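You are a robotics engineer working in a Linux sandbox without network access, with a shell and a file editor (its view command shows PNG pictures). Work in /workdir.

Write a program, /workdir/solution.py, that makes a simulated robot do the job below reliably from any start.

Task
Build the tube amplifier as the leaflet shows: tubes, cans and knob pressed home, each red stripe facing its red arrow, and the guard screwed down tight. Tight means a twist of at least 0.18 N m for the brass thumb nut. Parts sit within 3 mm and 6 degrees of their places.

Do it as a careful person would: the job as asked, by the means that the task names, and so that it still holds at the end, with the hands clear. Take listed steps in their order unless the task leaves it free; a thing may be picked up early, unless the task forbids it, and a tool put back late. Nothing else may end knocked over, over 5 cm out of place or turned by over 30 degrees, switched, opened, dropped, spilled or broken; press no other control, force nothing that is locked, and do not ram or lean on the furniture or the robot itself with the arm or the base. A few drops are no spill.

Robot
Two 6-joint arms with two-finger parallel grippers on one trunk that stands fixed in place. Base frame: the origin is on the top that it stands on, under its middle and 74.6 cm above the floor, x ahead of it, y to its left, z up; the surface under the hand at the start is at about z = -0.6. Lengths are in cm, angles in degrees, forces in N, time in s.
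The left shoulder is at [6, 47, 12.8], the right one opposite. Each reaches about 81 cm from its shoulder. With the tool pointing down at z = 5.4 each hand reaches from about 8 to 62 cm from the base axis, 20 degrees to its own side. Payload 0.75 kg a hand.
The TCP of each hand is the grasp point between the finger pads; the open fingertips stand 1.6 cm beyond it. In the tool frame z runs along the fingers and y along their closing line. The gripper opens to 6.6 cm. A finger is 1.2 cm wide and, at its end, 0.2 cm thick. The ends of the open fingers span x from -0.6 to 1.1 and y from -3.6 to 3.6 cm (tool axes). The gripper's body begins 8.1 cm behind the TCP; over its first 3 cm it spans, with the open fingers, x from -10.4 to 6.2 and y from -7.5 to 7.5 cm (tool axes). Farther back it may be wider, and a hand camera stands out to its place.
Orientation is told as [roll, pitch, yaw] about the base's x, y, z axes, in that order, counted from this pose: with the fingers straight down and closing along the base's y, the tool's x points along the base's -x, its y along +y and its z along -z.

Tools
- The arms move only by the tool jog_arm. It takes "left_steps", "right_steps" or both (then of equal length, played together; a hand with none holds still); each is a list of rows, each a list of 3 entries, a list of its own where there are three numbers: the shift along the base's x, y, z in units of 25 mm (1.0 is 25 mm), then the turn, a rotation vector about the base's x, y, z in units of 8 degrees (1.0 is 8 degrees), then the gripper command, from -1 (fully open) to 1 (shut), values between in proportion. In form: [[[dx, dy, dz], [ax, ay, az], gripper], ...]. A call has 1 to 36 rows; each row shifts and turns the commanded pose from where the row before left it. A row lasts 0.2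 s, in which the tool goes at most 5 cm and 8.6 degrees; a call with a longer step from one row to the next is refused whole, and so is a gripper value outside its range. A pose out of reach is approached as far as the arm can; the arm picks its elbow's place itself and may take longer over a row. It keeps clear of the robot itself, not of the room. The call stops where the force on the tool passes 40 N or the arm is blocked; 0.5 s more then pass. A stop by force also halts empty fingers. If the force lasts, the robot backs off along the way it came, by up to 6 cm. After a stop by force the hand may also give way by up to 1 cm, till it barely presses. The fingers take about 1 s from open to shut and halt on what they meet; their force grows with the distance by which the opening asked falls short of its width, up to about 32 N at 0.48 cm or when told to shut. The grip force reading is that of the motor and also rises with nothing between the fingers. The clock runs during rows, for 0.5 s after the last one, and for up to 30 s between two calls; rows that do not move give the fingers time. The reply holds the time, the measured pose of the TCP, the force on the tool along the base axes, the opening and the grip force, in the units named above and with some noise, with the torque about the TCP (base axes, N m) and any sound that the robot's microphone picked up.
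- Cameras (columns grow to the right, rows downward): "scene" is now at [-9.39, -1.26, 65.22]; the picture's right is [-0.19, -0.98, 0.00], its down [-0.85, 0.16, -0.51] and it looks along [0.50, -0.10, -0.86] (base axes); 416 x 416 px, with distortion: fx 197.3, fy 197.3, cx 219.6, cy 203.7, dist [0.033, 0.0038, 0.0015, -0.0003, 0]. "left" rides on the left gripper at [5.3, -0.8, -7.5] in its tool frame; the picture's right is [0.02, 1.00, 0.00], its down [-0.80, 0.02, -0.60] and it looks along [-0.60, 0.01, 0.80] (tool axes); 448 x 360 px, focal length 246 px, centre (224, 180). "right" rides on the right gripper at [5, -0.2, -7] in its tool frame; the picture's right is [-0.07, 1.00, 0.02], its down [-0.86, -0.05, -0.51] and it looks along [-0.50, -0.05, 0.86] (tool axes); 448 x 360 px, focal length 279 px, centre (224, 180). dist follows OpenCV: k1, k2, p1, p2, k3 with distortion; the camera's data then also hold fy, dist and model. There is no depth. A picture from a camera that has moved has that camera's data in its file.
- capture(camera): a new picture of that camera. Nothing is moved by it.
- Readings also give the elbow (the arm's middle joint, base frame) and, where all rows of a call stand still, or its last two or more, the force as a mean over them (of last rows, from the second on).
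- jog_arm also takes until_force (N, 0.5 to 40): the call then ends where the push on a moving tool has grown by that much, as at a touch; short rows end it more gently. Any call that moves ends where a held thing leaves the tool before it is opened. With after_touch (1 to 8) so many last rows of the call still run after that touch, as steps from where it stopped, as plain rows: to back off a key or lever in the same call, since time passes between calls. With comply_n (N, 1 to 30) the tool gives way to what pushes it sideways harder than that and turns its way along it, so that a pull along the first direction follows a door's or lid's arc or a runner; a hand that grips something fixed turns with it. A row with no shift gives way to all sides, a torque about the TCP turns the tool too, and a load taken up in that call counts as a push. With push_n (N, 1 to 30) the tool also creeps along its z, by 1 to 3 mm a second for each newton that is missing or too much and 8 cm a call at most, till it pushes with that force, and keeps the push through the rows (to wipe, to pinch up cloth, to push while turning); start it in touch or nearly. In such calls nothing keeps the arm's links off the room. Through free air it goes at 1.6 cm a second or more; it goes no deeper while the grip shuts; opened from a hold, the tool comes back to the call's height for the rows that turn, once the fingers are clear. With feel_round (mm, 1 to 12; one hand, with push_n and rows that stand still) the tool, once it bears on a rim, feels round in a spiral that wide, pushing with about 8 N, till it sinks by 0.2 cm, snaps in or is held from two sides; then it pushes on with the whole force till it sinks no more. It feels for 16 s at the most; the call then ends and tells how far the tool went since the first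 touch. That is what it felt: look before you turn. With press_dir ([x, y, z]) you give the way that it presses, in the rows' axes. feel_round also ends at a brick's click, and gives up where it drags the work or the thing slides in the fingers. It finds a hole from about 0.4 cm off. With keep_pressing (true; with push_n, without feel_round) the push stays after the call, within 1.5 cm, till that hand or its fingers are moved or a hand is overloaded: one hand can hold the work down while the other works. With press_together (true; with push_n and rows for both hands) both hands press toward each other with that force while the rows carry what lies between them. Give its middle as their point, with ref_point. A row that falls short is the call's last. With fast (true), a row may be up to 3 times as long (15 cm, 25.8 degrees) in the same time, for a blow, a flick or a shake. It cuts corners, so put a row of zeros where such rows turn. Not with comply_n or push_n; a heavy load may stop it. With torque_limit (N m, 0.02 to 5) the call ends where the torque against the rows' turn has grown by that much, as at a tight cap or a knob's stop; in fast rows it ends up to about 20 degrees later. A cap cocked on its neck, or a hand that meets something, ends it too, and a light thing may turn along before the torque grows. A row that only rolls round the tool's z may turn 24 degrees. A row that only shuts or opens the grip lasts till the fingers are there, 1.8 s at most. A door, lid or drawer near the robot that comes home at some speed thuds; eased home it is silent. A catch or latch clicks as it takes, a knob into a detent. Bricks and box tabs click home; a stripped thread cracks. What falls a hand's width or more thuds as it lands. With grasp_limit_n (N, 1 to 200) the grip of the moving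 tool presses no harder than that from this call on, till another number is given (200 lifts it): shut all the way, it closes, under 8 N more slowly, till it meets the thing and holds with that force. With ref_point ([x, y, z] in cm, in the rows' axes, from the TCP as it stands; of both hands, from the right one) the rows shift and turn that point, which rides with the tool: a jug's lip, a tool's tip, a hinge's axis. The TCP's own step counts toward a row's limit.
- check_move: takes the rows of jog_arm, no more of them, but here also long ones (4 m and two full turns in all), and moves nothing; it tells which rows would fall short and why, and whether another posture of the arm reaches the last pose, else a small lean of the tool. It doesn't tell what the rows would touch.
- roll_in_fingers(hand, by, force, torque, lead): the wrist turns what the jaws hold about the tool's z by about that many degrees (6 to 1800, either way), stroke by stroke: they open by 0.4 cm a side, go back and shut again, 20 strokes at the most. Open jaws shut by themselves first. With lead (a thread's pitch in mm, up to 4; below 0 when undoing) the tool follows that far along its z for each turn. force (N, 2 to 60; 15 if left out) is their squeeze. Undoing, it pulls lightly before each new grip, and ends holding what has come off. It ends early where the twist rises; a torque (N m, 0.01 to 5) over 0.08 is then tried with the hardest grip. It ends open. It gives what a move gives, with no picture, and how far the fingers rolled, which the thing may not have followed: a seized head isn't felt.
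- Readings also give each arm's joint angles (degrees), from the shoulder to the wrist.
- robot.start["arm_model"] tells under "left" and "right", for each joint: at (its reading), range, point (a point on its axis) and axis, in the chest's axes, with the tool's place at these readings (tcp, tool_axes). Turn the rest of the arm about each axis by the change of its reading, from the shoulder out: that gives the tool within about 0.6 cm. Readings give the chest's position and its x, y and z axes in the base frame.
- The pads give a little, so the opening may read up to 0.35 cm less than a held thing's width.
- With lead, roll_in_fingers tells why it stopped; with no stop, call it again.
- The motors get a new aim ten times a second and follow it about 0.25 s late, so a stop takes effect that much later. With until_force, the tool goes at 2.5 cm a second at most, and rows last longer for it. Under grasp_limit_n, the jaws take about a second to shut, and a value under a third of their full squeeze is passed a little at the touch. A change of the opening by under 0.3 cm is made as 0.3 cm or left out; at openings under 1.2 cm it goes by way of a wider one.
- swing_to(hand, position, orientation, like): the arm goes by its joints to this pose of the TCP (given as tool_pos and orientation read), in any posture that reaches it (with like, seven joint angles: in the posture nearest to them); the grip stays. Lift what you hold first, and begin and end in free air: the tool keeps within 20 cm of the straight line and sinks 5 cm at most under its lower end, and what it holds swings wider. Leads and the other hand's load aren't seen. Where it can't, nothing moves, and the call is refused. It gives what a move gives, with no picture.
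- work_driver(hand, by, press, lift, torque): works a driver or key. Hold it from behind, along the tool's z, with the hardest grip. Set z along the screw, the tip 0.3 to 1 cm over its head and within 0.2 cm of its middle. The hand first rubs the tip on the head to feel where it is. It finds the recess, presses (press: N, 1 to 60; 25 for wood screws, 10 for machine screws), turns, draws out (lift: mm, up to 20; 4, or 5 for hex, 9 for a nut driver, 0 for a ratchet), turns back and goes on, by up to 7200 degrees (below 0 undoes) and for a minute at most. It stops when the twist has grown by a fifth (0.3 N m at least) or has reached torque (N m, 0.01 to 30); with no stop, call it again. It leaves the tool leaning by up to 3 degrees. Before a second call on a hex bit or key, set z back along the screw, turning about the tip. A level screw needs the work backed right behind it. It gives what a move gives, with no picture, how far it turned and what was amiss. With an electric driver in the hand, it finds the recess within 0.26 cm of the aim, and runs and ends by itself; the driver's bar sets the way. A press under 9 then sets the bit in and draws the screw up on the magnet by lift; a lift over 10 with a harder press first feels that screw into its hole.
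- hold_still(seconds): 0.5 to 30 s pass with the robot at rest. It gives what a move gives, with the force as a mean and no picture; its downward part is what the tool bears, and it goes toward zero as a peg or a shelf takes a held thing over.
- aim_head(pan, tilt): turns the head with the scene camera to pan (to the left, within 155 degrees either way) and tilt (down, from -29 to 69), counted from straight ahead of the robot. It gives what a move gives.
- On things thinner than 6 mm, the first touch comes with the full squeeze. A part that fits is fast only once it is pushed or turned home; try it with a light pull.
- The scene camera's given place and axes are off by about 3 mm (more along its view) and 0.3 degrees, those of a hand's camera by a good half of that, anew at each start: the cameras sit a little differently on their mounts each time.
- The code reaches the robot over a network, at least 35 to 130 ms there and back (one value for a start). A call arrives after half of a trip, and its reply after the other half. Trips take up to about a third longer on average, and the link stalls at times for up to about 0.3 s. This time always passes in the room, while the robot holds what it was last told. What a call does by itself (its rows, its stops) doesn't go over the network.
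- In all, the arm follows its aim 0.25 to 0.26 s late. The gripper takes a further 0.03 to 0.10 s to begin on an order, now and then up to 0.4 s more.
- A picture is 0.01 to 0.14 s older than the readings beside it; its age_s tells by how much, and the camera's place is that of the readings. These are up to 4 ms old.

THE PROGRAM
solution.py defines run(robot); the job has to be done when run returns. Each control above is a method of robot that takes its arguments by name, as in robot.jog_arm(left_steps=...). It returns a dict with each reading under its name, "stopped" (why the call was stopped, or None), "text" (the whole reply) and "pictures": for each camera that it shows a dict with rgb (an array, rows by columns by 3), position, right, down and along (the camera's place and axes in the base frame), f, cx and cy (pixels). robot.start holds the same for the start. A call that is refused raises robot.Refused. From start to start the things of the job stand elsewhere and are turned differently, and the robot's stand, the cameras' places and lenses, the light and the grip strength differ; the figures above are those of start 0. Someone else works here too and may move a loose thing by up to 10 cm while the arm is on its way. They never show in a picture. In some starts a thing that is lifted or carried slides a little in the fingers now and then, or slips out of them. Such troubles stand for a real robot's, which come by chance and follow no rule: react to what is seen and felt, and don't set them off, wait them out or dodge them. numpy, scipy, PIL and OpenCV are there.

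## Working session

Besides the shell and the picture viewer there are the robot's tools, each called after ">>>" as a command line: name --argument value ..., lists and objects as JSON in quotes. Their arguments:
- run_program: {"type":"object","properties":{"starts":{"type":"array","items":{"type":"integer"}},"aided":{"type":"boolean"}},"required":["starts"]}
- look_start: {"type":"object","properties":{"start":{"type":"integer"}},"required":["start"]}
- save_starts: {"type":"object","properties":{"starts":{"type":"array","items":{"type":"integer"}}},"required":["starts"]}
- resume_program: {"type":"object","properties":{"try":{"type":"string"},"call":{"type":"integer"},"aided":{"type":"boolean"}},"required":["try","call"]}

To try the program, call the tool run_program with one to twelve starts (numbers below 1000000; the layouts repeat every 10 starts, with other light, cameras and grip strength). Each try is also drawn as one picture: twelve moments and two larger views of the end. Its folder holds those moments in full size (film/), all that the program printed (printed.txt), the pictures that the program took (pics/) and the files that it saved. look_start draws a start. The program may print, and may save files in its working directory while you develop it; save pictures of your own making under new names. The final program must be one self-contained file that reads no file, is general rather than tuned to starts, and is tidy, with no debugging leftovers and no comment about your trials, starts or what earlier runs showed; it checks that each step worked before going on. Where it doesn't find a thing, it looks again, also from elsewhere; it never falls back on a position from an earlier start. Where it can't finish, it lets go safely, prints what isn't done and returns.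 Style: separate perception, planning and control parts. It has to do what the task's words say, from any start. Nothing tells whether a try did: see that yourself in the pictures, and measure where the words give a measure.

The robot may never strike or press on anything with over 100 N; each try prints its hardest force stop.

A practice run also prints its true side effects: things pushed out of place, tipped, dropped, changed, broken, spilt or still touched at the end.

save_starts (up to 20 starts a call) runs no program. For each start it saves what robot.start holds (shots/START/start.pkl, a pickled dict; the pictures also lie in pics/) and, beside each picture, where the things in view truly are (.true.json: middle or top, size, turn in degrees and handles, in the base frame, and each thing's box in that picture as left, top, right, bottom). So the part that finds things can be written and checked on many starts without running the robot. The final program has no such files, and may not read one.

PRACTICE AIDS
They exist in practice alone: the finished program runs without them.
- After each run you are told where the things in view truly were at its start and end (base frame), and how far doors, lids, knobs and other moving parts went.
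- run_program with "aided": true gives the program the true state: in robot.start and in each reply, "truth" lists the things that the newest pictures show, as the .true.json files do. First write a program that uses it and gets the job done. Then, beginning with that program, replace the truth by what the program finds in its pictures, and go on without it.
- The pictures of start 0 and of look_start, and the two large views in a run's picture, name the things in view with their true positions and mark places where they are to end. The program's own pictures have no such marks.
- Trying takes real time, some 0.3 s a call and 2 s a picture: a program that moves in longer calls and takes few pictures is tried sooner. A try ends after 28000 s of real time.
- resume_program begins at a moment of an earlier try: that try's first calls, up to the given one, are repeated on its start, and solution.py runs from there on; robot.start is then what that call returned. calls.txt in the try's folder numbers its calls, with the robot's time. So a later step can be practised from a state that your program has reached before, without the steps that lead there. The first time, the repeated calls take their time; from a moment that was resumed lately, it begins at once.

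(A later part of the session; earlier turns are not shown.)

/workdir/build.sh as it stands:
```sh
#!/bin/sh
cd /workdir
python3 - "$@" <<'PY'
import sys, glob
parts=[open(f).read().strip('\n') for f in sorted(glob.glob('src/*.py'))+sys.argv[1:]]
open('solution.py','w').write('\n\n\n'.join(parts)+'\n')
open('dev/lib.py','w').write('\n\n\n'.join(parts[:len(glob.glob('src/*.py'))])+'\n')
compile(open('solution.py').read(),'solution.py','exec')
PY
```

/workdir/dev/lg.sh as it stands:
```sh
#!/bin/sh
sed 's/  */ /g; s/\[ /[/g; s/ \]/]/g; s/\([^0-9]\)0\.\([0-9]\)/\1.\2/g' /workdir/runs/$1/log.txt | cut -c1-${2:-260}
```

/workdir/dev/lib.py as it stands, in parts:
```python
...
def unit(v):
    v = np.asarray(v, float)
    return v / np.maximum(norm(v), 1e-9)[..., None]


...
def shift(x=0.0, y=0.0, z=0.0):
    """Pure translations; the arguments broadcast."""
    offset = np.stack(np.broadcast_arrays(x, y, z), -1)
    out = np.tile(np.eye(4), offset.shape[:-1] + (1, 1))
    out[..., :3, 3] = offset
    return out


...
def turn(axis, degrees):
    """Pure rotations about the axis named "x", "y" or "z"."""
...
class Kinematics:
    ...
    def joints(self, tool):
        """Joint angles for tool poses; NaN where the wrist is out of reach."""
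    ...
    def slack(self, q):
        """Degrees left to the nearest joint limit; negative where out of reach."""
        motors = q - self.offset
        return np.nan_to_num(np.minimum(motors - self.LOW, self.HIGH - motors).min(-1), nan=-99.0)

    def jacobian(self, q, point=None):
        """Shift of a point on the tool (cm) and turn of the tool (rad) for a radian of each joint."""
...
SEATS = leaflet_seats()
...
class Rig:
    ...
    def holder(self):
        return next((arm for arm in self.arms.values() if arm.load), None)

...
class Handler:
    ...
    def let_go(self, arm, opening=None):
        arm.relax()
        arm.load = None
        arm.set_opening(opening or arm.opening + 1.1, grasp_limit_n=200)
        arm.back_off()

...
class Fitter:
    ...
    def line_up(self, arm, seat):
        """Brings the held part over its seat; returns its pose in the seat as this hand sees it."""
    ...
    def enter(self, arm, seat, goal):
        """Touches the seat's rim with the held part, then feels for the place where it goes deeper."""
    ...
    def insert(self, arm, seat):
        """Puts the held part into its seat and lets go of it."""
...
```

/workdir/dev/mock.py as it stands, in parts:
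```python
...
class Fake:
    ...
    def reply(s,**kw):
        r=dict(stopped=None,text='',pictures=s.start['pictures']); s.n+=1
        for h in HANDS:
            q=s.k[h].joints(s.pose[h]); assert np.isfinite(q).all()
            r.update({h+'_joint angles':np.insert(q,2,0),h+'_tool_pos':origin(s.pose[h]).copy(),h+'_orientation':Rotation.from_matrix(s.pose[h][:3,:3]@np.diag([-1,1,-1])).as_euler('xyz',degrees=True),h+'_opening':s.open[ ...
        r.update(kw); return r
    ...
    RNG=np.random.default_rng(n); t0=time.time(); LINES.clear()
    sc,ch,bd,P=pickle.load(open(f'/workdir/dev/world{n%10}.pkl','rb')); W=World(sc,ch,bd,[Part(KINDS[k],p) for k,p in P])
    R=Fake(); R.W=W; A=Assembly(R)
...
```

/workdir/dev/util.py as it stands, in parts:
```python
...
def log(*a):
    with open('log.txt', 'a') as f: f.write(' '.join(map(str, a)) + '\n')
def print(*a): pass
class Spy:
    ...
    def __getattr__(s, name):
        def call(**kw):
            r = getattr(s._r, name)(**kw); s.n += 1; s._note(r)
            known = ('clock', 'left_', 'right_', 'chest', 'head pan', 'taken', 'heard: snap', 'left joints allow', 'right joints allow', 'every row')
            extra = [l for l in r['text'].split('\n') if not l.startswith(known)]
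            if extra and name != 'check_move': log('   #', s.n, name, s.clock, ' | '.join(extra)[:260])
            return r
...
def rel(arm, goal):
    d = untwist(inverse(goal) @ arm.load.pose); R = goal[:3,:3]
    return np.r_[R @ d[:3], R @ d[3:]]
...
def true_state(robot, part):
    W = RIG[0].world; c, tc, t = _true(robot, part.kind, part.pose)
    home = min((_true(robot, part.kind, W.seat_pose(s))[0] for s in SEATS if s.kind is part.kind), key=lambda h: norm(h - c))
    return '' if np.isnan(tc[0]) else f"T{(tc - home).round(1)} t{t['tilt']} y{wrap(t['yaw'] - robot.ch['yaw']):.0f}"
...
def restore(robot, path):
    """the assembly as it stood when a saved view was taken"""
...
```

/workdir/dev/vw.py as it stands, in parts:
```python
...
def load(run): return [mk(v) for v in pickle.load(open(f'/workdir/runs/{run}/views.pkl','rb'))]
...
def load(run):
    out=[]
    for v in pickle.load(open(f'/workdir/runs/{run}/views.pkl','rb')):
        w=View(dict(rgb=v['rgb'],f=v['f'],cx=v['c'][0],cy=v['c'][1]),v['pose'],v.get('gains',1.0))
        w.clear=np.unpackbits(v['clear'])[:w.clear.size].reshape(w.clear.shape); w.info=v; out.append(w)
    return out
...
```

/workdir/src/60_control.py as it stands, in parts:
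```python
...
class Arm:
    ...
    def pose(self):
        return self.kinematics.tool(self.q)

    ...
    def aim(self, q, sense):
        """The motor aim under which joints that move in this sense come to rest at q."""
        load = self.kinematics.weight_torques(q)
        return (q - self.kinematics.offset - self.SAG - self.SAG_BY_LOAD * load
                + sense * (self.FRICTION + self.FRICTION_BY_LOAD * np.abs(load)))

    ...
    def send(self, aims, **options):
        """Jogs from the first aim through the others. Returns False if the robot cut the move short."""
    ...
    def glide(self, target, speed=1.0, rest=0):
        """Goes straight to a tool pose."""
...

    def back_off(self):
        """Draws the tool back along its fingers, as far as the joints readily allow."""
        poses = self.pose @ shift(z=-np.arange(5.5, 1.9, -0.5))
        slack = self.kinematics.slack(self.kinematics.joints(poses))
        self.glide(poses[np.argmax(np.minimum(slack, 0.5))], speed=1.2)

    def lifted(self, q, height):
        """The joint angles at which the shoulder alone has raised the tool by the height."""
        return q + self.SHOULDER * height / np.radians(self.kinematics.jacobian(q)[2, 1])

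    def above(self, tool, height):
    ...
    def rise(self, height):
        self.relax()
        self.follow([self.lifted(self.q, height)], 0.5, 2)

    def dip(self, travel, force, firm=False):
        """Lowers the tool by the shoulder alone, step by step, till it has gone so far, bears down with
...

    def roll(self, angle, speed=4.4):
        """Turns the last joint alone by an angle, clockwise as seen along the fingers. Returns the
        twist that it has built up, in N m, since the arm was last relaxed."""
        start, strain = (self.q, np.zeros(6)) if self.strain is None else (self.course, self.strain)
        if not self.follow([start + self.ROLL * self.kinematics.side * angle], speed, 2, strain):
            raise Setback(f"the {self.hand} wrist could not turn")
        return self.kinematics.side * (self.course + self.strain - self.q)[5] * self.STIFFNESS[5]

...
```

>>> run_program --starts '[0,1,4,3,8,9,7]' --aided true

```text
start 0: the program ran to its end; ended at 2561 s after 1308 calls; force stops 0; side effects: none; picture: runs/018_start0/film.png
truly, at the start (base frame, cm): amplifier chassis middle [41.1, -12.3, 8.8], turned 102.0 degrees; guard pillar middle [47.3, -33.2, 5.5], turned -23.0 degrees; guard pillar middle [49.8, -38.2, 5.5], turned 105.0 degrees; tube guard middle [28.2, -37.3, 2.0], turned 92.0 degrees; large vacuum tube middle [45.4, 13.1, 1.9], turned 160.0 degrees; large vacuum tube middle [41.4, 25.6, 1.9], turned -1.0 degrees; small vacuum tube middle [23.5, 0.7, 1.4], turned -48.0 degrees; small vacuum tube middle [18.9, 14.1, 0.4], turned 175.0 degrees; capacitor can middle [48.6, 7.9, 1.6], turned 26.0 degrees; capacitor can middle [24.8, -8.6, 1.6], turned 79.0 degrees; brass thumb nut middle [24.0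, -43.5, 1.2], turned -147.0 degrees; brass thumb nut middle [20.5, -14.8, 0.2], turned -1.0 degrees; volume knob middle [15.7, 18.8, 0.3], turned 43.0 degrees; amplifier project board middle [38.1, -10.8, 0.9], turned -88.0 degrees; amplifier leaflet middle [66.6, 5.3, 12.3], turned -90.0 degrees; duster middle [33.9, -66.9, 0.9], its own corners [[28.1, -65.1, 0.6], [29.0, -73.2, -0.5], [41.8, -60.1, -0.5], [36.3, -53.1, -0.3]], 32% lying open
truly, at the end (base frame, cm): amplifier chassis middle [41.6, -11.2, 8.8], turned 95.0 degrees; guard pillar middle [41.1, -0.6, 10.5], turned 2.0 degrees; guard pillar middle [43.0, -21.8, 10.5], turned 80.0 degrees; tube guard middle [42.1, -11.2, 15.8], turned 96.0 degrees; large vacuum tube middle [45.4, 13.0, 1.9], turned 160.0 degrees; large vacuum tube middle [41.4, 25.6, 1.9], turned -1.0 degrees; small vacuum tube middle [23.5, 0.7, 1.4], turned -48.0 degrees; small vacuum tube middle [18.9, 14.1, 0.4], turned 175.0 degrees; capacitor can middle [48.6, 7.9, 1.6], turned 26.0 degrees; capacitor can middle [24.8, -8.7, 1.6], turned 79.0 degrees; brass thumb nut middle [41.1, -0.6, 16.9], turned 167.0 degrees; brass thumb nut middle [43.1, -21.8, 16.9], turned 77.0 degrees; volume knob middle [15.7, 18.8, 0.3], turned 43.0 degrees; purple band t-shirt middle [30.9, 48.5, 3.8], its own corners (two of the hem, then the upper outer ends) [[17.9, 48.1, -0.1], [31.6, 51.0, -0.4], [21.1, 35.9, -0.5], [22.8, 54.6, -0.5]], the middle of its top edge [43.9, 46.1, -0.1], 13% lying open; duster middle [33.9, -66.9, 0.9], its own corners [[28.1, -65.1, 0.6], [29.0, -73.2, -0.5], [41.8, -60.1, -0.5], [36.3, -53.1, -0.3]], 32% lying open

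start 1: the program ran to its end; ended at 2464 s after 1080 calls; force stops 0; side effects: none; picture: runs/018_start1/film.png
truly, at the start (base frame, cm): amplifier chassis middle [37.2, 10.9, 9.0], turned 156.0 degrees; guard pillar middle [41.0, -14.2, 5.7], turned 109.0 degrees; guard pillar middle [45.6, -18.6, 5.7], turned -167.0 degrees; tube guard middle [23.6, -18.2, 2.2], turned 90.0 degrees; large vacuum tube middle [42.3, 25.3, 2.1], turned 79.0 degrees; large vacuum tube middle [40.3, 43.5, 2.1], turned -29.0 degrees; small vacuum tube middle [14.5, 30.4, 0.6], turned 51.0 degrees; small vacuum tube middle [23.8, 23.6, 1.6], turned -83.0 degrees; capacitor can middle [38.5, 36.8, 1.8], turned -142.0 degrees; capacitor can middle [15.6, 25.8, 0.7], turned 139.0 degrees; brass thumb nut middle [14.9, -22.4, 0.3], turned -30.0 degrees; brass thumb nut middle [31.4, -19.8, 1.3], turned -70.0 degrees; volume knob middle [13.3, 10.2, 0.4], turned 10.0 degrees; duster middle [28.4, -47.8, 1.0], its own corners [[22.7, -45.7, 0.7], [23.2, -53.9, -0.4], [36.5, -41.2, -0.4], [31.3, -34.0, -0.2]], 32% lying open; amplifier project board middle [34.6, 8.2, 1.0], turned -90.0 degrees; amplifier leaflet middle [63.8, 24.4, 13.5], turned -91.0 degrees
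truly, at the end (base frame, cm): amplifier chassis middle [40.0, 9.2, 9.0], turned 150.0 degrees; guard pillar middle [30.9, 15.0, 10.7], turned -4.0 degrees; guard pillar middle [49.6, 4.2, 10.7], turned 152.0 degrees; tube guard middle [40.3, 9.6, 16.1], turned 150.0 degrees; large vacuum tube middle [42.4, 25.2, 2.1], turned 79.0 degrees; large vacuum tube middle [40.3, 43.5, 2.1], turned -29.0 degrees; small vacuum tube middle [14.5, 30.4, 0.6], turned 51.0 degrees; small vacuum tube middle [23.9, 23.5, 1.6], turned -83.0 degrees; capacitor can middle [38.6, 36.8, 1.8], turned -142.0 degrees; capacitor can middle [15.6, 25.8, 0.7], turned 139.0 degrees; brass thumb nut middle [30.9, 15.0, 17.2], turned 90.0 degrees; brass thumb nut middle [49.6, 4.2, 17.2], turned -174.0 degrees; volume knob middle [13.3, 10.2, 0.4], turned 10.0 degrees; duster middle [28.4, -47.8, 1.0], its own corners [[22.7, -45.7, 0.7], [23.2, -53.9, -0.4], [36.5, -41.2, -0.4], [31.3, -34.0, -0.2]], 32% lying open; purple band t-shirt middle [29.4, 67.7, 3.9], its own corners (two of the hem, then the upper outer ends) [[16.4, 67.8, 0.0], [30.2, 70.2, -0.3], [19.2, 55.5, -0.4], [21.5, 74.1, -0.4]], the middle of its top edge [42.3, 64.8, 0.0], 13% lying open

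start 4: the program ran to its end; ended at 1818 s after 980 calls; force stops 0; side effects: none; picture: runs/018_start4/film.png
truly, at the start (base frame, cm): amplifier chassis middle [40.2, 12.2, 8.4], turned -85.0 degrees; guard pillar middle [45.1, -14.6, 5.2], turned -15.0 degrees; guard pillar middle [43.5, -21.6, 5.2], turned -178.0 degrees; tube guard middle [26.5, -17.4, 1.8], turned 88.0 degrees; large vacuum tube middle [43.9, 31.0, 1.7], turned 31.0 degrees; large vacuum tube middle [41.0, 47.1, 1.6], turned 131.0 degrees; small vacuum tube middle [17.2, 19.8, 0.3], turned -140.0 degrees; small vacuum tube middle [15.2, 28.8, 0.3], turned -14.0 degrees; capacitor can middle [46.4, 35.9, 1.5], turned -68.0 degrees; capacitor can middle [18.1, 15.4, 0.5], turned -1.0 degrees; brass thumb nut middle [38.2, -28.1, 1.0], turned -40.0 degrees; brass thumb nut middle [32.1, -20.4, 1.0], turned 139.0 degrees; volume knob middle [24.0, 10.1, 1.1], turned 81.0 degrees; duster middle [30.9, -48.2, 0.8], its own corners [[25.2, -46.2, 0.5], [25.8, -54.3, -0.6], [39.0, -41.7, -0.6], [33.7, -34.5, -0.5]], 32% lying open; amplifier project board middle [36.9, 7.7, 0.7], turned -90.0 degrees; amplifier leaflet middle [66.2, 25.9, 13.0], turned -90.0 degrees
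truly, at the end (base frame, cm): amplifier chassis middle [42.8, 11.3, 8.4], turned -87.0 degrees; guard pillar middle [41.8, 21.5, 10.0], turned -81.0 degrees; guard pillar middle [42.8, 1.0, 10.0], turned 164.0 degrees; tube guard middle [42.3, 11.3, 15.2], turned 93.0 degrees; large vacuum tube middle [44.0, 31.0, 1.7], turned 31.0 degrees; large vacuum tube middle [41.2, 47.6, 1.5], turned 138.0 degrees; small vacuum tube middle [17.2, 19.8, 0.3], turned -140.0 degrees; small vacuum tube middle [15.2, 28.8, 0.3], turned -14.0 degrees; capacitor can middle [46.5, 35.9, 1.5], turned -68.0 degrees; capacitor can middle [18.1, 15.4, 0.5], turned -1.0 degrees; brass thumb nut middle [41.9, 21.6, 16.7], turned 154.0 degrees; brass thumb nut middle [42.8, 0.9, 16.7], turned 78.0 degrees; volume knob middle [24.0, 10.1, 1.1], turned 81.0 degrees; duster middle [30.9, -48.2, 0.8], its own corners [[25.2, -46.2, 0.5], [25.8, -54.3, -0.6], [39.0, -41.7, -0.6], [33.7, -34.5, -0.5]], 32% lying open; purple band t-shirt middle [31.6, 67.2, 3.7], its own corners (two of the hem, then the upper outer ends) [[18.5, 67.3, -0.3], [32.4, 69.7, -0.5], [21.4, 55.0, -0.6], [23.7, 73.6, -0.6]], the middle of its top edge [44.4, 64.4, -0.2], 13% lying open

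start 3: the program ran to its end; ended at 2956 s after 1445 calls; force stops 2, the hardest at 60 N; side effects: none; picture: runs/018_start3/film.png
truly, at the start (base frame, cm): amplifier chassis middle [37.6, 17.2, 8.7], turned -92.0 degrees; guard pillar middle [40.2, -2.8, 5.5], turned 65.0 degrees; guard pillar middle [43.8, -11.2, 5.5], turned -150.0 degrees; tube guard middle [22.9, -8.1, 2.0], turned 88.0 degrees; large vacuum tube middle [43.7, 54.0, 1.9], turned -40.0 degrees; large vacuum tube middle [45.5, 43.7, 1.9], turned 22.0 degrees; small vacuum tube middle [21.6, 24.9, 1.4], turned -79.0 degrees; small vacuum tube middle [17.3, 56.2, 0.5], turned 149.0 degrees; capacitor can middle [39.8, 32.8, 1.6], turned -24.0 degrees; capacitor can middle [20.1, 20.5, 1.6], turned -100.0 degrees; brass thumb nut middle [15.6, -8.4, 0.2], turned 134.0 degrees; brass thumb nut middle [14.1, 7.7, 0.2], turned -42.0 degrees; volume knob middle [16.1, 31.7, 0.3], turned -7.0 degrees; duster middle [26.3, -38.4, 0.9], its own corners [[20.6, -36.1, 0.7], [20.9, -44.2, -0.5], [34.7, -32.1, -0.5], [29.7, -24.7, -0.3]], 32% lying open; amplifier project board middle [34.7, 17.3, 0.9], turned -92.0 degrees
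truly, at the end (base frame, cm): amplifier chassis middle [33.5, 13.5, 8.7], turned -78.0 degrees; guard pillar middle [30.8, 23.8, 10.4], turned -37.0 degrees; guard pillar middle [35.2, 3.1, 10.4], turned -150.0 degrees; tube guard middle [33.0, 13.5, 15.7], turned 102.0 degrees; large vacuum tube middle [43.7, 53.9, 1.9], turned -37.0 degrees; large vacuum tube middle [45.6, 43.6, 1.9], turned 21.0 degrees; small vacuum tube middle [21.5, 25.3, 1.4], turned -78.0 degrees; small vacuum tube middle [17.3, 56.2, 0.5], turned 149.0 degrees; capacitor can middle [38.9, 33.1, 1.6], turned -24.0 degrees; capacitor can middle [20.1, 20.4, 1.6], turned -100.0 degrees; brass thumb nut middle [35.2, 3.1, 16.7], turned -138.0 degrees; brass thumb nut middle [30.9, 23.8, 16.7], turned -77.0 degrees; volume knob middle [16.1, 31.7, 0.3], turned -7.0 degrees; duster middle [26.3, -38.4, 0.9], its own corners [[20.6, -36.1, 0.7], [20.9, -44.2, -0.5], [34.7, -32.1, -0.5], [29.7, -24.7, -0.3]], 32% lying open; purple band t-shirt middle [32.0, 77.0, 3.8], its own corners (two of the hem, then the upper outer ends) [[19.0, 77.6, -0.1], [32.9, 79.4, -0.4], [21.2, 65.2, -0.5], [24.4, 83.7, -0.5]], the middle of its top edge [44.7, 73.6, -0.1], 13% lying open; amplifier project board middle [34.8, 17.2, 0.9], turned -92.0 degrees

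start 8: the program ran to its end; ended at 1323 s after 608 calls; force stops 0; side effects: none; picture: runs/018_start8/film.png
truly, at the start (base frame, cm): amplifier chassis middle [42.5, 6.3, 8.8], turned 104.0 degrees; guard pillar middle [48.2, -17.3, 5.6], turned -92.0 degrees; guard pillar middle [46.4, -23.6, 5.6], turned 92.0 degrees; tube guard middle [28.3, -23.7, 2.2], turned 93.0 degrees; large vacuum tube middle [40.4, 28.4, 2.1], turned 159.0 degrees; large vacuum tube middle [42.6, 36.8, 2.1], turned 171.0 degrees; small vacuum tube middle [23.8, 16.1, 1.6], turned -112.0 degrees; small vacuum tube middle [19.1, 20.6, 1.1], turned -32.0 degrees; capacitor can middle [34.7, 22.7, 3.8], turned -25.0 degrees; capacitor can middle [17.2, 34.5, 0.8], turned -110.0 degrees; brass thumb nut middle [39.9, -18.0, 1.3], turned 167.0 degrees; brass thumb nut middle [33.2, -33.5, 1.3], turned 33.0 degrees; volume knob middle [15.4, 25.6, 0.5], turned -108.0 degrees; duster middle [34.3, -53.7, 1.1], its own corners [[28.4, -51.9, 0.8], [29.4, -60.0, -0.3], [42.0, -46.8, -0.3], [36.4, -39.8, -0.2]], 32% lying open; amplifier project board middle [37.7, 2.5, 1.1], turned -87.0 degrees; purple band t-shirt middle [29.6, 61.7, 4.0], its own corners (two of the hem, then the upper outer ends) [[16.6, 61.1, 0.0], [30.3, 64.2, -0.2], [19.9, 49.0, -0.3], [21.4, 67.7, -0.3]], the middle of its top edge [42.6, 59.4, 0.1], 13% lying open
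truly, at the end (base frame, cm): amplifier chassis middle [42.5, 6.3, 8.8], turned 104.0 degrees; guard pillar middle [48.2, -17.3, 5.6], turned -92.0 degrees; guard pillar middle [46.4, -23.6, 5.6], turned 92.0 degrees; tube guard middle [28.3, -23.6, 2.2], turned 93.0 degrees; large vacuum tube middle [42.3, 9.1, 9.7], turned 105.0 degrees; large vacuum tube middle [43.6, 3.8, 9.7], turned 106.0 degrees; small vacuum tube middle [44.6, -0.3, 8.6], turned 158.0 degrees; small vacuum tube middle [19.0, 20.6, 1.1], turned -33.0 degrees; capacitor can middle [39.5, -2.8, 8.3], turned -7.0 degrees; capacitor can middle [35.6, 13.1, 8.3], turned -150.0 degrees; brass thumb nut middle [39.9, -18.0, 1.3], turned 167.0 degrees; brass thumb nut middle [33.2, -33.5, 1.3], turned 33.0 degrees; volume knob middle [48.1, 7.7, 6.6], turned -11.0 degrees; duster middle [34.3, -53.7, 1.1], its own corners [[28.4, -51.9, 0.8], [29.4, -60.0, -0.3], [42.0, -46.8, -0.3], [36.4, -39.8, -0.2]], 32% lying open; purple band t-shirt middle [29.7, 61.7, 3.5], its own corners (two of the hem, then the upper outer ends) [[16.6, 61.1, 0.0], [30.3, 64.2, -0.2], [20.0, 48.9, -0.3], [21.4, 67.7, -0.3]], the middle of its top edge [42.6, 59.4, 0.1], 13% lying open

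start 9: the program ran to its end; ended at 1254 s after 588 calls; force stops 0; side effects: none; picture: runs/018_start9/film.png
truly, at the start (base frame, cm): amplifier chassis middle [39.0, -3.4, 8.7], turned -91.0 degrees; guard pillar middle [44.2, -22.4, 5.6], turned 106.0 degrees; guard pillar middle [39.4, -28.9, 5.6], turned 22.0 degrees; tube guard middle [23.5, -26.3, 2.4], turned 62.0 degrees; large vacuum tube middle [36.9, 11.3, 2.2], turned -99.0 degrees; large vacuum tube middle [39.5, 25.4, 2.2], turned 173.0 degrees; small vacuum tube middle [22.9, 7.2, 1.8], turned -15.0 degrees; small vacuum tube middle [17.0, 6.5, 0.9], turned -78.0 degrees; capacitor can middle [43.3, 16.7, 2.0], turned 149.0 degrees; capacitor can middle [18.5, 24.7, 1.1], turned -165.0 degrees; brass thumb nut middle [27.4, -32.4, 1.6], turned 9.0 degrees; brass thumb nut middle [12.8, -29.9, 0.6], turned 105.0 degrees; volume knob middle [16.5, 15.3, 0.7], turned -159.0 degrees; amplifier project board middle [35.1, -2.0, 1.3], turned -93.0 degrees; amplifier leaflet middle [63.9, 13.3, 12.6], turned -95.0 degrees
truly, at the end (base frame, cm): amplifier chassis middle [39.1, -3.4, 8.7], turned -91.0 degrees; guard pillar middle [44.2, -22.4, 5.6], turned 106.0 degrees; guard pillar middle [39.4, -28.9, 5.6], turned 22.0 degrees; tube guard middle [23.5, -26.3, 2.4], turned 62.0 degrees; large vacuum tube middle [38.5, -6.0, 9.6], turned -87.0 degrees; large vacuum tube middle [38.6, -0.8, 9.6], turned -90.0 degrees; small vacuum tube middle [38.5, -10.1, 8.5], turned -12.0 degrees; small vacuum tube middle [38.7, 3.3, 8.5], turned -2.0 degrees; capacitor can middle [43.9, 4.3, 8.3], turned 176.0 degrees; capacitor can middle [43.8, -11.3, 8.2], turned -179.0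 degrees; brass thumb nut middle [27.4, -32.4, 1.6], turned 9.0 degrees; brass thumb nut middle [12.8, -29.9, 0.6], turned 105.0 degrees; volume knob middle [33.5, -3.3, 6.6], turned 2.0 degrees; purple band t-shirt middle [31.8, 56.8, 4.2], its own corners (two of the hem, then the upper outer ends) [[18.8, 57.4, 0.3], [32.7, 59.2, 0.1], [21.0, 45.0, 0.0], [24.2, 63.6, 0.0]], the middle of its top edge [44.5, 53.3, 0.4], 13% lying open; duster middle [25.5, -58.5, 1.4], its own corners [[19.8, -56.2, 1.1], [20.0, -64.4, -0.1], [33.8, -52.3, -0.1], [28.9, -44.9, 0.1]], 32% lying open

start 7: the program ran to its end; ended at 2381 s after 1140 calls; force stops 15, the hardest at 49 N; side effects: wj amp big1 on the floor; picture: runs/018_start7/film.png
truly, at the start (base frame, cm): amplifier chassis middle [39.6, 7.5, 8.4], turned -88.0 degrees; guard pillar middle [46.5, -17.7, 5.3], turned -43.0 degrees; guard pillar middle [44.4, -21.4, 5.3], turned 165.0 degrees; tube guard middle [27.7, -18.6, 2.0], turned 91.0 degrees; large vacuum tube middle [44.7, 42.8, 1.8], turned -6.0 degrees; large vacuum tube middle [36.8, 31.6, 5.0], turned 45.0 degrees; small vacuum tube middle [12.0, 24.5, 0.5], turned 2.0 degrees; small vacuum tube middle [21.3, 5.5, 1.0], turned -142.0 degrees; capacitor can middle [44.2, 32.2, 1.6], turned -136.0 degrees; capacitor can middle [18.9, 9.8, 0.7], turned -129.0 degrees; brass thumb nut middle [18.4, -23.3, 0.3], turned 5.0 degrees; brass thumb nut middle [20.6, -5.0, 0.3], turned -40.0 degrees; volume knob middle [22.5, 41.9, 0.9], turned -41.0 degrees; duster middle [31.5, -50.3, 1.0], its own corners [[25.8, -48.2, 0.7], [26.3, -56.4, -0.4], [39.7, -43.8, -0.4], [34.5, -36.6, -0.2]], 32% lying open; amplifier project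 board middle [38.3, 5.6, 0.9], turned -91.0 degrees
truly, at the end (base frame, cm): amplifier chassis middle [20.9, 8.8, 8.0], turned -115.0 degrees; guard pillar middle [46.6, -17.7, 5.3], turned -43.0 degrees; guard pillar middle [44.5, -21.4, 5.3], turned 165.0 degrees; tube guard middle [27.8, -18.8, 2.0], turned 90.0 degrees; large vacuum tube middle [19.2, 6.7, 8.9], turned -109.0 degrees; large vacuum tube middle [-22.4, 12.6, -72.6], turned -64.0 degrees; small vacuum tube middle [23.3, 15.1, 7.8], turned 91.0 degrees; small vacuum tube middle [9.4, 5.7, 0.5], turned -49.0 degrees; capacitor can middle [12.4, 37.4, 0.7], turned 135.0 degrees; capacitor can middle [28.7, 13.9, 8.2], turned 63.0 degrees; brass thumb nut middle [18.4, -23.3, 0.3], turned 5.0 degrees; brass thumb nut middle [20.1, -6.4, 0.3], turned -43.0 degrees; volume knob middle [16.0, 11.1, 5.4], turned 154.0 degrees; duster middle [31.5, -50.3, 1.0], its own corners [[25.8, -48.2, 0.7], [26.3, -56.4, -0.4], [39.7, -43.8, -0.4], [34.5, -36.6, -0.2]], 32% lying open; purple band t-shirt middle [33.9, 65.1, 3.9], its own corners (two of the hem, then the upper outer ends) [[20.8, 65.3, 0.0], [34.7, 67.6, -0.3], [23.4, 53.0, -0.4], [26.0, 71.7, -0.4]], the middle of its top edge [46.7, 62.1, 0.0], 13% lying open
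```

```bash
cd /workdir; dev/lg.sh 018_start4 150 | grep -A44 -m1 straddle; for s in 0 1 3 4 7 8 9; do echo S$s; dev/lg.sh 018_start$s 130 | grep -E 'SETBACK|GIVE|Error' | head -4; done
```

```text
 straddle left 55 0 [.09 -.05 -.47]
 dip 0:1/0 0:1/1 2:1/1 i None [-2. 1. 6.]
 turn .16 .19 9.9 [.05 -.02 -.19] [-.22 -.29 -.15] T[0. -0. .5] t0 y-66
 tw 1.0 -.02 .03
 tw 2.0 .01 -.01
 tw 3.0 -.04 .07
 tw 3.0 .07 -.01
 tw 3.0 .05 .0
 tw 3.0 .01 .05
 tw 3.0 .03 .02
 tw 3.0 .05 .03
 tw 3.0 .01 .03
 tw 3.0 .03 .04
 tw 3.0 .02 .07
 tw 3.0 .06 .03
 tw 3.0 .04 .01
 tw 3.0 -.04 .04
 tw 3.0 .02 .02
 tw 3.0 -.04 .08
 tw 3.0 .03 .07
 tw 3.0 .04 .09
 tw 3.0 .04 .09
 tw 3.0 .0 .12
 tw 3.0 .04 .08
 dip 0:-0/2 0:1/2 2:1/2 i None [2. 0. 9.]
 turn .11 .11 9.6 [.09 .09 -.02] [-.3 -.46 -.32] T[-.3 -0. .4] t0 y51
 screwed T[.8 .1 .4] t0 y-119
SETBACK 460 43 the thumb nut by V1 is not home ['secure']
 confirm .0 [.19 .1 -.03] 3
 search [(np.float64(.21), [37.2, 35.9, 1.6]), (np.float64(.19), [36.8, 12.1, 5.1]), (np.float64(.06), [36.9, 32.8, 1.5])]
 confirm 1.18 [-.03 -.01 .05] 4
 pick 2.9 right 0@[-.0,.0,1.4] 4.5 [32. -20.52 .25]
 take: off [-.04 -.03 -.01 .03 -.05 -.03] 1.07
 at [.06 -.02 -.07 -.11 .14 -.02]
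 shut 2.36 33.1
 seating cost inf
 set down [25. 0. .19]
 dip 0:56/17 3:56/12 2:81/22 4:81/22 i -2 [1. 2. 4.]
 confirm 1.0 [-.02 .08 -.15] 2
 pick 1.0 left 0@[.0,.0,1.4] 4.5 [24.9 -.14 .2]
 take: off [.01 .06 .02 -.1 .02 .19] .94
 at [.01 .02 -.02 0. -.07 .31]
 shut 2.36 33.1
 hold 82 [-0. .01 .08 -.01 -.14 -0.] .48 .53 1 err [-2.8 .1 0. 1.] [-2.8 .1 .1 1.1]
 seating cost .5
S0
SETBACK 146 8 the pillar by V1 is not home ['secure']
SETBACK 597 40 the thumb nut by V1 is not home ['secure']
SETBACK 816 50 the thumb nut by V1 did not go in ['insert', 'enter']
SETBACK 996 56 the thumb nut by V1 did not go in ['insert', 'enter']
S1
SETBACK 405 33 the left wrist could not turn ['secure', 'screw_down', 'roll']
SETBACK 490 33 the left arm could not go straight to its goal ['secure', 'screw_down', 'glide']
SETBACK 508 33 the thumb nut by V1 is not home ['secure']
GIVEUP the thumb nut by V1 could not be fitted
S3
SETBACK 504 30 the thumb nut by V1 is not home ['secure']
SETBACK 700 40 the thumb nut by V1 did not go in ['insert', 'enter']
SETBACK 877 46 the thumb nut by V1 did not go in ['insert', 'enter']
GIVEUP the thumb nut by V1 could not be fitted
S4
SETBACK 132 8 the pillar by V1 is not home ['secure']
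SETBACK 460 43 the thumb nut by V1 is not home ['secure']
SETBACK 683 56 the thumb nut by V1 did not go in ['insert', 'enter']
SETBACK 874 62 the thumb nut by V1 did not go in ['insert', 'enter']
S7
SETBACK 258 18 the can C2 is not home ['secure']
SETBACK 290 27 the right arm found no free way ['bring', 'pass_on', 'approach', 'reach', 'travel']
SETBACK 295 27 the left arm could not go straight to its goal ['empty_hands', 'set_down', 'glide']
GIVEUP the can C2 could not be fitted
S8
SETBACK 438 55 the right arm could not go straight to its goal ['insert', 'let_go', 'back_off', 'glide']
SETBACK 460 55 the right arm found no free way ['bring', 'pick_up', 'choose', 'find_parts', 'survey', 'sweep', 'travel']
SETBACK 482 55 the right arm found no free way ['bring', 'pick_up', 'choose', 'find_parts', 'survey', 'sweep', 'travel']
SETBACK 503 55 the right arm found no free way ['bring', 'pick_up', 'choose', 'find_parts', 'survey', 'sweep', 'travel']
S9
```

```bash
cd /workdir; for s in 0 1 3 4; do echo S$s; dev/lg.sh 018_start$s 120 | grep -E '^ (turn|straddle|screwed)|^SETBACK.*(wrist|straight)|^ #' | head -17; done
```

```text
S0
 straddle right 55 0 [.01 -.05 -.17]
 turn .14 .08 9.1 [-.01 .14 -.07] [.02 -0. -.1] T[.1 -0. .5] t0 y167
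 turn .13 .09 8.4 [-.17 .09 -.18] [.19 -.06 -.37] T[.1 -0. .4] t0 y-162
 turn .12 .06 9.3 [.02 -.1 .05] [.03 -.03 -.11] T[.1 .1 .3] t0 y-131
 turn .07 .07 9.6 [.15 -.14 -.05] [-.14 .11 -.21] T[.1 .1 .3] t0 y-101
 turn .07 .03 9.2 [.02 .05 -.03] [-.06 -.01 -.26] T[.1 .1 .2] t0 y-11
 turn .13 .04 8.8 [-.02 .04 .04] [.06 .21 -.36] T[.1 -0. .1] t0 y79
 turn .06 .06 9.2 [.05 -.1 -0.] [-0. 0. -.11] T[-0. .1 -0.] t0 y108
 turn .09 .1 8.4 [.02 -.02 .01] [-.04 .85 -.37] T[-.4 -0. -0.] t0 y-19
 screwed T[1.2 .4 -0.] t0 y-19
 straddle right 55 6 [.2 -.09 -.5]
 turn .03 .05 9.7 [-.05 .1 -.41] [.22 -.08 -.01] T[0. -0. .5] t0 y-88
 turn .03 .07 8.5 [.06 -.03 -.4] [.03 -.01 .02] T[0. -0. .5] t0 y1
 turn .03 .09 10.0 [.09 -.03 -.01] [-.06 -.12 -.37] T[-.1 -0. .4] t0 y91
 turn .06 .16 10.7 [.06 .08 -.39] [-.42 1.09 .03] T[.1 -0. .3] t0 y-140
 turn .07 .07 8.4 [-.27 .39 -.41] [.4 0. .02] T[.3 .1 .3] t0 y62
 turn .07 .05 9.1 [-.1 .25 -.39] [.23 -.03 .03] T[.2 .1 .2] t0 y152
S1
 straddle left 55 12 [-.05 -.08 -.46]
 turn .09 .07 9.3 [.04 -.09 -.19] [-.14 .03 -.41] T[.1 0. .4] t0 y7
 turn .04 .08 8.0 [.08 -.04 -.16] [-.12 .07 -.43] T[0. 0. .4] t0 y37
 turn .04 .11 8.2 [.1 -.09 -.29] [-.17 .17 -.29] T[0. 0. .3] t0 y127
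 # 405 jog_arm 867.8 stopped in row 35 (left hand): the held thing left the tool; the commanded pose is now the measured
SETBACK 405 33 the left wrist could not turn ['secure', 'screw_down', 'roll']
 straddle left 55 12 [.04 -.05 .6]
 turn .0 .04 7.2 [.43 .13 .26] [-.36 -.46 .26] T[-.4 -.8 .2] t0 y-97
 turn -.14 .06 1.4 [.12 .12 .27] [-.03 -.27 .18] T[-.3 -.5 .1] t0 y-37
 turn .05 .06 8.3 [.4 .04 -.42] [-.14 .09 -.62] T[-.2 -.5 .1] t0 y44
 turn -.0 .07 8.1 [.26 .17 -.39] [.05 -.04 -.74] T[-.2 -.5 0.] t0 y-170
 turn .08 .04 8.5 [.06 -.03 -.29] [.55 .01 -.57] T[-.2 -.5 0.] t0 y37
SETBACK 490 33 the left arm could not go straight to its goal ['secure', 'screw_down', 'glide']
 straddle left 55 12 [-.01 .01 .25]
 screwed T[-1. -1.9 0.] t0 y37
 straddle left 55 0 [-.02 -.09 -.27]
 turn .04 .04 8.5 [.03 -.03 -.03] [.1 .04 -.22] T[-0. -.1 .4] t0 y-74
S3
 straddle left 55 0 [-.06 .05 .03]
 turn .03 .07 9.7 [-.05 -.04 .03] [.14 .07 -.1] T[-.1 -0. .5] t0 y-148
 turn .07 .02 9.6 [.01 .03 -.06] [-.07 -.1 -.13] T[-.1 -0. .5] t0 y-58
 turn .09 .08 9.2 [0. -.07 -.07] [.08 .08 -.08] T[0. -0. .4] t0 y33
 turn .11 .01 9.0 [.06 -.05 -0.] [0. .06 -.36] T[0. -0. .3] t0 y123
 turn .12 .07 8.2 [-0. .01 .05] [-.01 -.01 -.06] T[0. -0. .2] t0 y153
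 turn .04 .08 8.9 [.04 -.12 -.09] [-.04 .09 -.2] T[0. -0. .1] t0 y-177
 turn .1 .09 9.2 [.05 -.03 -.06] [.03 .1 -.09] T[0. .1 .1] t0 y-86
 turn -.02 .1 8.4 [.02 -.09 -0.] [.64 .29 -.09] T[-.1 -0. -0.] t0 y3
 turn .02 .01 8.8 [.04 .18 -.24] [.77 .42 -.23] T[-.4 -0. -0.] t0 y1
 # 494 jog_arm 1006.8 stopped in row 4 (left hand): the held thing left the tool; the commanded pose is now the measured
 screwed T[1.8 -.1 -0.] t0 y0
 straddle left 55 0 [-.1 -.14 -.31]
 turn .03 .05 9.9 [-.01 -.01 -.16] [-.2 .05 -.18] T[.1 -0. .5] t0 y-160
 turn .09 .06 9.7 [.1 -.06 -.08] [-.12 .14 -.24] T[.1 -0. .5] t0 y-71
 turn .09 .09 9.5 [.14 .03 -.09] [.06 .06 -.25] T[.1 .1 .4] t0 y22
 turn .09 .02 9.0 [-.06 .16 -.16] [-.05 -.09 -.17] T[-0. -0. .3] t0 y50
S4
 straddle left 55 0 [.09 -.05 -.47]
 turn .16 .19 9.9 [.05 -.02 -.19] [-.22 -.29 -.15] T[0. -0. .5] t0 y-66
 turn .11 .11 9.6 [.09 .09 -.02] [-.3 -.46 -.32] T[-.3 -0. .4] t0 y51
 screwed T[.8 .1 .4] t0 y-119
 straddle right 55 15 [.02 -.04 -.33]
 # 939 jog_arm 1719.6 stopped in row 35 (right hand): the held thing left the tool; the commanded pose is now the measur
SETBACK 939 68 the right wrist could not turn ['secure', 'screw_down', 'roll']
 straddle right 55 15 [-.05 .11 -.36]
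 # 964 jog_arm 1772.0 stopped in row 2 (right hand): the held thing left the tool; the commanded pose is now the measure
SETBACK 964 68 the right wrist could not turn ['secure', 'screw_down', 'roll']
```

```bash
cd /workdir; dev/lg.sh 018_start9 130 | grep -E '^==|^ (dip|rim|felt|pushed|released|pressed|top)'; 
```

```text
== can C1 63 164.8 0
 dip 0:-3/6 0:35/5 1:34/6 3:65/11 2:66/10 4:65/7 7:70/4 i 1 [-6. -6. 9.]
 rim [-.4 .2 .95] T[-.5 .3 .8] t3 y-95
 dip 0:28/2 2:50/3 4:58/10 6:70/16 7:70/18 i 1 [-4. -4. 6.]
 felt .27 [.02 -.2 .68] T[-0. .1 .6] t2 y-94
 dip 0:1/1 0:1/1 0:1/2 1:3/9 4:4/9 8:16/3 12:30/21 17:58/39 19:59/40 i 3 [-7. -3. 18.]
 pushed [-.1 -.68 .09] T[-.1 -.2 .1] t8 y-94
 released T[-.1 -.2 .1] t8 y-94
 top left 10@[-.1,.1,5.5]
 dip 2:58/5 2:93/17 3:94/16 4:92/15 7:90/12 12:89/12 17:91/18 23:91/29 28:99/37 34:99/37 snap i 1 [-1. 4. 33.]
 pressed T[-.3 -.1 .1] t6 y-93
== can C2 157 391.7 9
 dip 0:29/7 0:53/10 2:53/10 6:54/9 7:55/9 i 4 [6. 5. 13.]
 rim [-.41 .41 .94] T[-.4 .5 .8] t1 y-88
 dip 0:0/1 0:30/9 2:35/11 4:56/6 4:66/8 7:67/8 i 2 [-2. -3. 10.]
 felt .24 [-0. .06 .71] T[-0. .2 .6] t1 y-88
 dip 0:0/0 1:1/1 3:1/1 6:7/6 9:12/7 14:26/9 16:64/7 snap i 4 [-1. -5. 17.]
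 pushed [-.01 -.04 .08] T[.2 .1 0.] t0 y-88
 released T[.2 .1 0.] t0 y-88
== large tube V2 224 524.5 18
 dip 0:25/5 0:44/15 2:44/14 5:45/10 7:45/15 i None [-4. -4. 7.]
 rim [-.61 -.3 1.09] T[-.6 -.3 .9] t1 y1
 dip 0:21/3 2:20/4 0:73/5 2:75/3 1:118/2 i 0 [-12. -14. -4.]
 felt .69 [-.03 -.08 .39] T[-0. -0. .2] t0 y1
 dip 0:11/5 0:10/7 0:10/9 0:9/15 7:11/11 11:22/7 snap i 4 [-3. -1. 15.]
 pushed [.03 -.04 .24] T[-0. -0. .1] t0 y1
 released T[-0. -0. .1] t0 y1
== large tube V3 285 649.9 27
 dip 0:33/8 0:38/13 3:37/11 5:38/11 5:39/8 7:39/8 i 4 [-4. -4. 9.]
 rim [.28 -.47 1.2] T[.3 -.5 1.] t3 y4
 dip 0:8/5 0:37/7 1:45/6 0:79/4 1:84/5 3:84/6 1:130/11 i 0 [-8. -10. 2.]
 felt .77 [-.06 -.03 .42] T[0. -0. .2] t2 y4
 dip 0:38/4 4:42/6 8:43/3 12:41/2 18:49/8 snap i -2 [-4. -6. 12.]
 pushed [.01 0. .33] T[0. -0. .1] t0 y5
 released T[0. -0. .1] t0 y4
== small tube V1 356 800.6 39
 dip 0:8/7 1:58/20 3:59/22 7:59/25 i None [5. -7. 10.]
 rim [.47 .14 .96] T[.4 .2 .9] t1 y89
 dip 0:10/5 1:10/4 0:55/7 2:54/6 1:106/2 3:110/2 6:129/1 i 2 [-6. 8. 1.]
 felt .7 [.01 .01 .25] T[-0. 0. .2] t1 y89
 dip 0:6/2 1:4/0 3:7/2 6:6/3 10:5/3 15:15/7 snap i None [10. -14. 24.]
 pushed [.08 .02 .13] T[-.1 0. .1] t0 y89
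 released T[-.1 0. .1] t0 y89
== small tube V4 426 960.8 48
 dip 0:14/9 1:35/8 4:35/8 7:35/9 i 2 [0. 1. 11.]
 rim [-.7 .05 1.15] T[-.7 .1 .9] t2 y78
 dip 0:0/5 0:31/4 2:42/8 1:72/10 2:91/11 3:114/12 i 2 [2. 1. 5.]
 felt .7 [-.06 -.07 .44] T[0. -0. .2] t0 y78
 dip 0:-0/8 2:-0/8 5:2/6 7:13/7 snap i 4 [-7. -8. 10.]
 pushed [-.05 -.02 .31] T[0. -0. .1] t0 y78
 released T[0. -0. .1] t0 y79
== knob 490 1084.6 57
 dip 0:58/7 0:58/16 0:76/12 0:76/12 1:78/7 4:78/8 7:78/7 i 3 [2. -5. 13.]
 rim [.2 .57 1.07] T[.2 .5 1.] t3 y94
 dip 0:30/8 2:29/15 2:70/14 5:79/14 7:83/10 i -1 [-1. 5. 5.]
 felt .25 [-.09 -.02 .83] T[-.1 -.1 .8] t3 y94
 dip 0:22/6 2:22/11 2:61/16 5:61/16 7:60/15 i 0 [4. -8. 14.]
 felt .05 [-.36 -.04 1.02] T[-.4 -.1 1.] t3 y93
 dip 0:8/14 2:9/21 2:45/15 4:56/13 7:63/15 i -3 [4. -5. 12.]
 felt .17 [.02 -.11 .9] T[-0. -.2 .9] t2 y94
 dip 0:-1/11 0:4/11 0:40/7 2:56/4 4:58/4 8:58/4 i 3 [1. 0. 11.]
 felt .07 [-.26 -.21 1.01] T[-.3 -.3 1.] t3 y93
 dip 0:11/3 0:44/4 0:73/14 0:73/16 0:76/20 0:121/21 0:146/21 i 1 [-6. 11. -1.]
 felt .89 [-0. .01 .18] T[-0. -.1 .1] t2 y93
 dip 0:8/7 2:8/7 3:11/9 6:13/10 10:17/7 16:23/6 snap i 1 [4. -5. 19.]
 pushed [-.01 0. .03] T[-0. -.1 0.] t1 y93
 released T[-0. -.1 0.] t0 y93
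```

```bash
cd /workdir; dev/lg.sh 018_start7 170 | grep -v -E '^ (at|hover|shut|seating)' | sed -n '/== can C2/,/== large/p' | head -48; dev/lg.sh 018_start8 250 | grep -E '^ #' | head -3; sed -n '240,250p' runs/017_start2/calls.txt | tr '\n' ';'
```

```text
== can C2 172 401.9 9
 confirm 1.11 [.01 -.13 .05] 1
 pick 3.6 left 90@[-.1,.0,.9] 4.3 [42.59 33.73 1.7]
 take: off [.07 0. .06 .03 .08 -.09] .84
 pass 3.9 17@[.0,.0,3.6] [25.81 -10.21 7.36]
 hold 40 [.02 .03 .11 .01 .29 -.18] .05 .05 2 err [-.1 .1 -.1 -.2] [-.1 .2 -0. -0.]
 take: off [.04 .09 .02 -.25 -.03 .49] .06
 hold 43 [.06 .02 -.19 -0. -1.23 .01] .56 .51 2 err [-.1 0. -.3 .1] [-0. 0. -.4 -.6]
 chassis [-.01 -.01 .12 .02 -.05 .03] .97 105
 dip 1:-0/3 6:0/5 i None [13. 15. 20.]
 rim [.74 .1 1.41] T[.6 .2 .8] t1 y168
 dip 0:-1/8 1:8/12 3:11/11 4:71/8 5:71/7 6:71/7 6:71/6 i -4 [-14. -14. 1.]
 felt .31 [.03 -.02 1.11] T[-.1 .1 .5] t2 y169
 dip 0:-1/8 6:2/4 9:23/8 20:26/20 i -4 [-1. 1. 13.]
 pushed [0. -.15 .98] T[-.1 -0. .4] t2 y169
 released T[-.1 -0. .4] t1 y169
 top left 15@[.1,-.2,5.5]
 chassis [.11 .07 .06 .05 -.03 -.11] .98 62
 # 257 jog_arm 568.3 stops so far: 1, the hardest at 40 N | stopped in row 6 (left hand): the force on the tool passed its limit at 40 N (the readings are from after the 
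 # 258 jog_arm 570.1 stops so far: 1, the hardest at 40 N
 pressed T[-.2 .3 .1] t7 y169
SETBACK 258 18 the can C2 is not home ['secure']
 # 259 jog_arm 574.7 stops so far: 1, the hardest at 40 N
 # 260 jog_arm 579.2 stops so far: 1, the hardest at 40 N
 # 262 jog_arm 587.3 stops so far: 1, the hardest at 40 N
 confirm .7 [-.04 .04 .26] 8
 # 264 jog_arm 595.0 stops so far: 1, the hardest at 40 N
 # 265 jog_arm 599.5 stops so far: 1, the hardest at 40 N
 # 267 jog_arm 607.2 stops so far: 1, the hardest at 40 N
 confirm .89 [.03 .05 .15] 2
 pick 1.4 left 17@[.0,.0,3.6] 4.3 [44.32 .03 6.27]
 # 270 jog_arm 613.1 stops so far: 1, the hardest at 40 N
 take: off [-.05 -.03 -0. .18 .09 -.35] .5
 # 272 jog_arm 615.1 stops so far: 1, the hardest at 40 N
 # 273 jog_arm 616.6 stops so far: 1, the hardest at 40 N
 # 274 jog_arm 618.8 stops so far: 1, the hardest at 40 N
 # 275 jog_arm 620.2 stops so far: 1, the hardest at 40 N
 # 276 jog_arm 621.8 stops so far: 1, the hardest at 40 N
 # 277 jog_arm 623.4 stops so far: 2, the hardest at 40 N | stopped in row 4 (left hand): the force on the tool passed its limit at 40 N (the readings are from after the 
 # 278 jog_arm 626.6 stops so far: 2, the hardest at 40 N
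 # 279 jog_arm 631.2 stops so far: 2, the hardest at 40 N
 hold 52 [.09 .04 -.03 -.01 -25.48 .02] .0 .23 2 err [5. -6.7 6.9 5.5] [4.5 -6.7 7. -.1]
 pass 5.9 90@[-.1,-.0,.9] [19.93 13.96 7.67]
 # 282 jog_arm 636.5 stops so far: 2, the hardest at 40 N
 # 283 jog_arm 640.8 stops so far: 2, the hardest at 40 N
 # 284 jog_arm 642.2 stops so far: 2, the hardest at 40 N
 # 285 jog_arm 647.1 stops so far: 2, the hardest at 40 N
 hold 54 [-.05 .01 -.08 -.01 -26.59 -.02] .0 .58 2 err [10.9 4.6 .3 -9.3] [10.3 4.6 .1 -.5]
240 557.6 s jog_arm;241 559.4 s jog_arm;242 562.5 s jog_arm;243 563.7 s jog_arm;244 571.5 s jog_arm;245 579.3 s jog_arm;246 582.6 s jog_arm;247 584.0 s jog_arm;248 585.2 s jog_arm;249 593.0 s jog_arm;250 600.7 s jog_arm;
```

```bash
cd /workdir; python3 - <<'E'
import sys; sys.path.insert(0,'/workdir/dev'); from ed import *
sub('src/60_control.py','''    def roll(self''','''    def rock(self, forces):
        """While the tool bears down, pushes it sideways with each of these forces in turn."""
        if self.strain is not None:
            gives = self.kinematics.jacobian(self.q)[:3] / 100 / self.STIFFNESS
            aims = self.aim(self.course, self.sense) + self.strain + np.pad(forces, ((1, 1), (0, 0))) @ gives
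            self.send([aim for a, b in zip(aims, aims[1:]) for aim in np.linspace(a, b, 4)])

    def roll(self''')
sub('dev/util.py',"known = ('clock',","known = ('stops so far', 'clock',")
E
cat > dev/views.py <<'E'
import pickle,glob,sys
out=[]
for f in sorted(glob.glob(f'/workdir/runs/{sys.argv[1]}/views/*.pkl')):
    v=pickle.load(open(f,'rb'))
    if v['tag']==sys.argv[2]: out.append(f"{f[-7:-4]}{v['hand'][0]}{'*'*any(p[3] for p in v['parts'])}:{v['call']}")
print(*out[:int(sys.argv[3]) if len(sys.argv)>3 else 20])
E
python3 dev/views.py 018_start9 'can C1'; python3 dev/views.py 018_start7 'can C2' 12; python3 dev/views.py 018_start3 'thumb nut by V1' 9; python3 dev/views.py 018_start1 'thumb nut by V1' 12;  dev/lg.sh 018_start8 130 | grep -B12 -m1 SETBACK; for s in 7 8; do dev/lg.sh 018_start$s 130 | grep -E '^ (released|pressed)' | head -5; done
```

```text
027l:65 028l:67 029l:70 030r:80 031l*:81 032r:84 033l:93 034r*:94 035r*:98 036l:141
037l:174 038l:176 039l:179 040r:188 041l*:189 042r:191 043l:202 044r*:203 045r*:207 046l:243 047r:261 048r:263
052l:255 053l:257 054l:260 055l*:266 056l*:268 057l:290 058l:506 059l:508 060l:510
054r:258 055r:260 056r:263 057r:278 058r:280 059l:284 060l*:290 061l*:292 062l:323 063l:409 064l:493
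 shut 1.89 33.2
 hold 80 [-.01 .02 -.05 -.08 .6 -.02] .23 .2 2 err [-.1 -.1 -.3 1.3] [-.1 -.1 -.4 1.2]
 seating cost 2.9
 chassis [-.01 .01 -.05 -.01 -.02 -.03] .88 41
 hover T[.7 .2 .9] t1 y53
 dip 0:-54/25 0:-65/25 0:-40/20 0:4/24 1:5/27 0:3/15 0:4/21 11:5/19 i 2 [-3. -5. 8.]
 rim [.56 .4 1.25] T[.6 .3 .9] t1 y54
 hover T[0. 0. 1.2] t1 y54
 dip 0:26/4 0:98/4 i -4 [5. 4. 2.]
 felt .73 [-.04 .04 .52] T[0. 0. .2] t1 y54
 dip 0:46/6 0:82/8 5:85/7 7:83/4 7:86/4 10:84/5 18:97/8 snap i -2 [-14. -9. 13.]
 pushed [.01 -.11 .35] T[0. 0. .1] t0 y54
SETBACK 438 55 the right arm could not go straight to its goal ['insert', 'let_go', 'back_off', 'glide']
 released T[-0. -0. 0.] t1 y177
 released T[-.1 -0. .4] t1 y169
 pressed T[-.2 .3 .1] t7 y169
 released T[-6.8 -2.8 0.] t93 y52
 pressed T[-6.8 -2.8 0.] t93 y52
 released T[-0. .1 0.] t3 y-111
 released T[-.1 -0. 0.] t0 y106
 released T[-0. 0. -0.] t0 y2
 released T[-0. .1 -0.] t0 y1
 released T[-0. 0. -0.] t0 y-115
```

```bash
cd /workdir; python3 - <<'E'
import sys; sys.path.insert(0,'/workdir/dev'); from ed import *
cut('src/60_control.py','    def back_off(self):','    def lifted(self','''    def back_off(self):
        """Draws the tool back along its fingers, or lifts it where the joints do not allow that."""
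        poses = self.pose @ shift(z=-np.arange(5.5, 2.9, -0.5))
        within = self.kinematics.slack(self.kinematics.joints(poses)) > -1
        if within.any():
            self.glide(poses[np.argmax(within)], speed=1.2)
        else:
            self.rise(3.5)

''')
E
cat > dev/e12.py <<'E'
@guarded
def run(robot):
    A = restore(robot, '/workdir/runs/018_start9/views/035.pkl'); F = A.fitter; arm = A.rig.holder(); part = arm.load; seat = SEATS[0]
    goal = F.line_up(arm, seat); F.enter(arm, seat, goal); q0 = arm.q
    L = lambda t: log(t, (arm.q - q0).round(2), rel(arm, goal)[:3], true_state(robot, part), arm.snapped, np.round(arm.reply[arm.hand + '_force']))
    follow = arm.follow
    def spy(*a, **k):
        r = follow(*a, **k); L(str(arm.strain.round(1))); return r
    arm.follow = spy; arm.dip(2, 24, True); arm.follow = follow
    x = unit(arm.pose[:3, 0] * [1, 1, 0])
    for f in (3, 5, 8):
        arm.rock(np.outer([f, -f], x)); L(f'rock {f}')
    arm.load = None; A.handler.let_go(arm); log(true_state(robot, part))
E
./build.sh dev/util.py dev/e12.py
```

```text
(no output)
```

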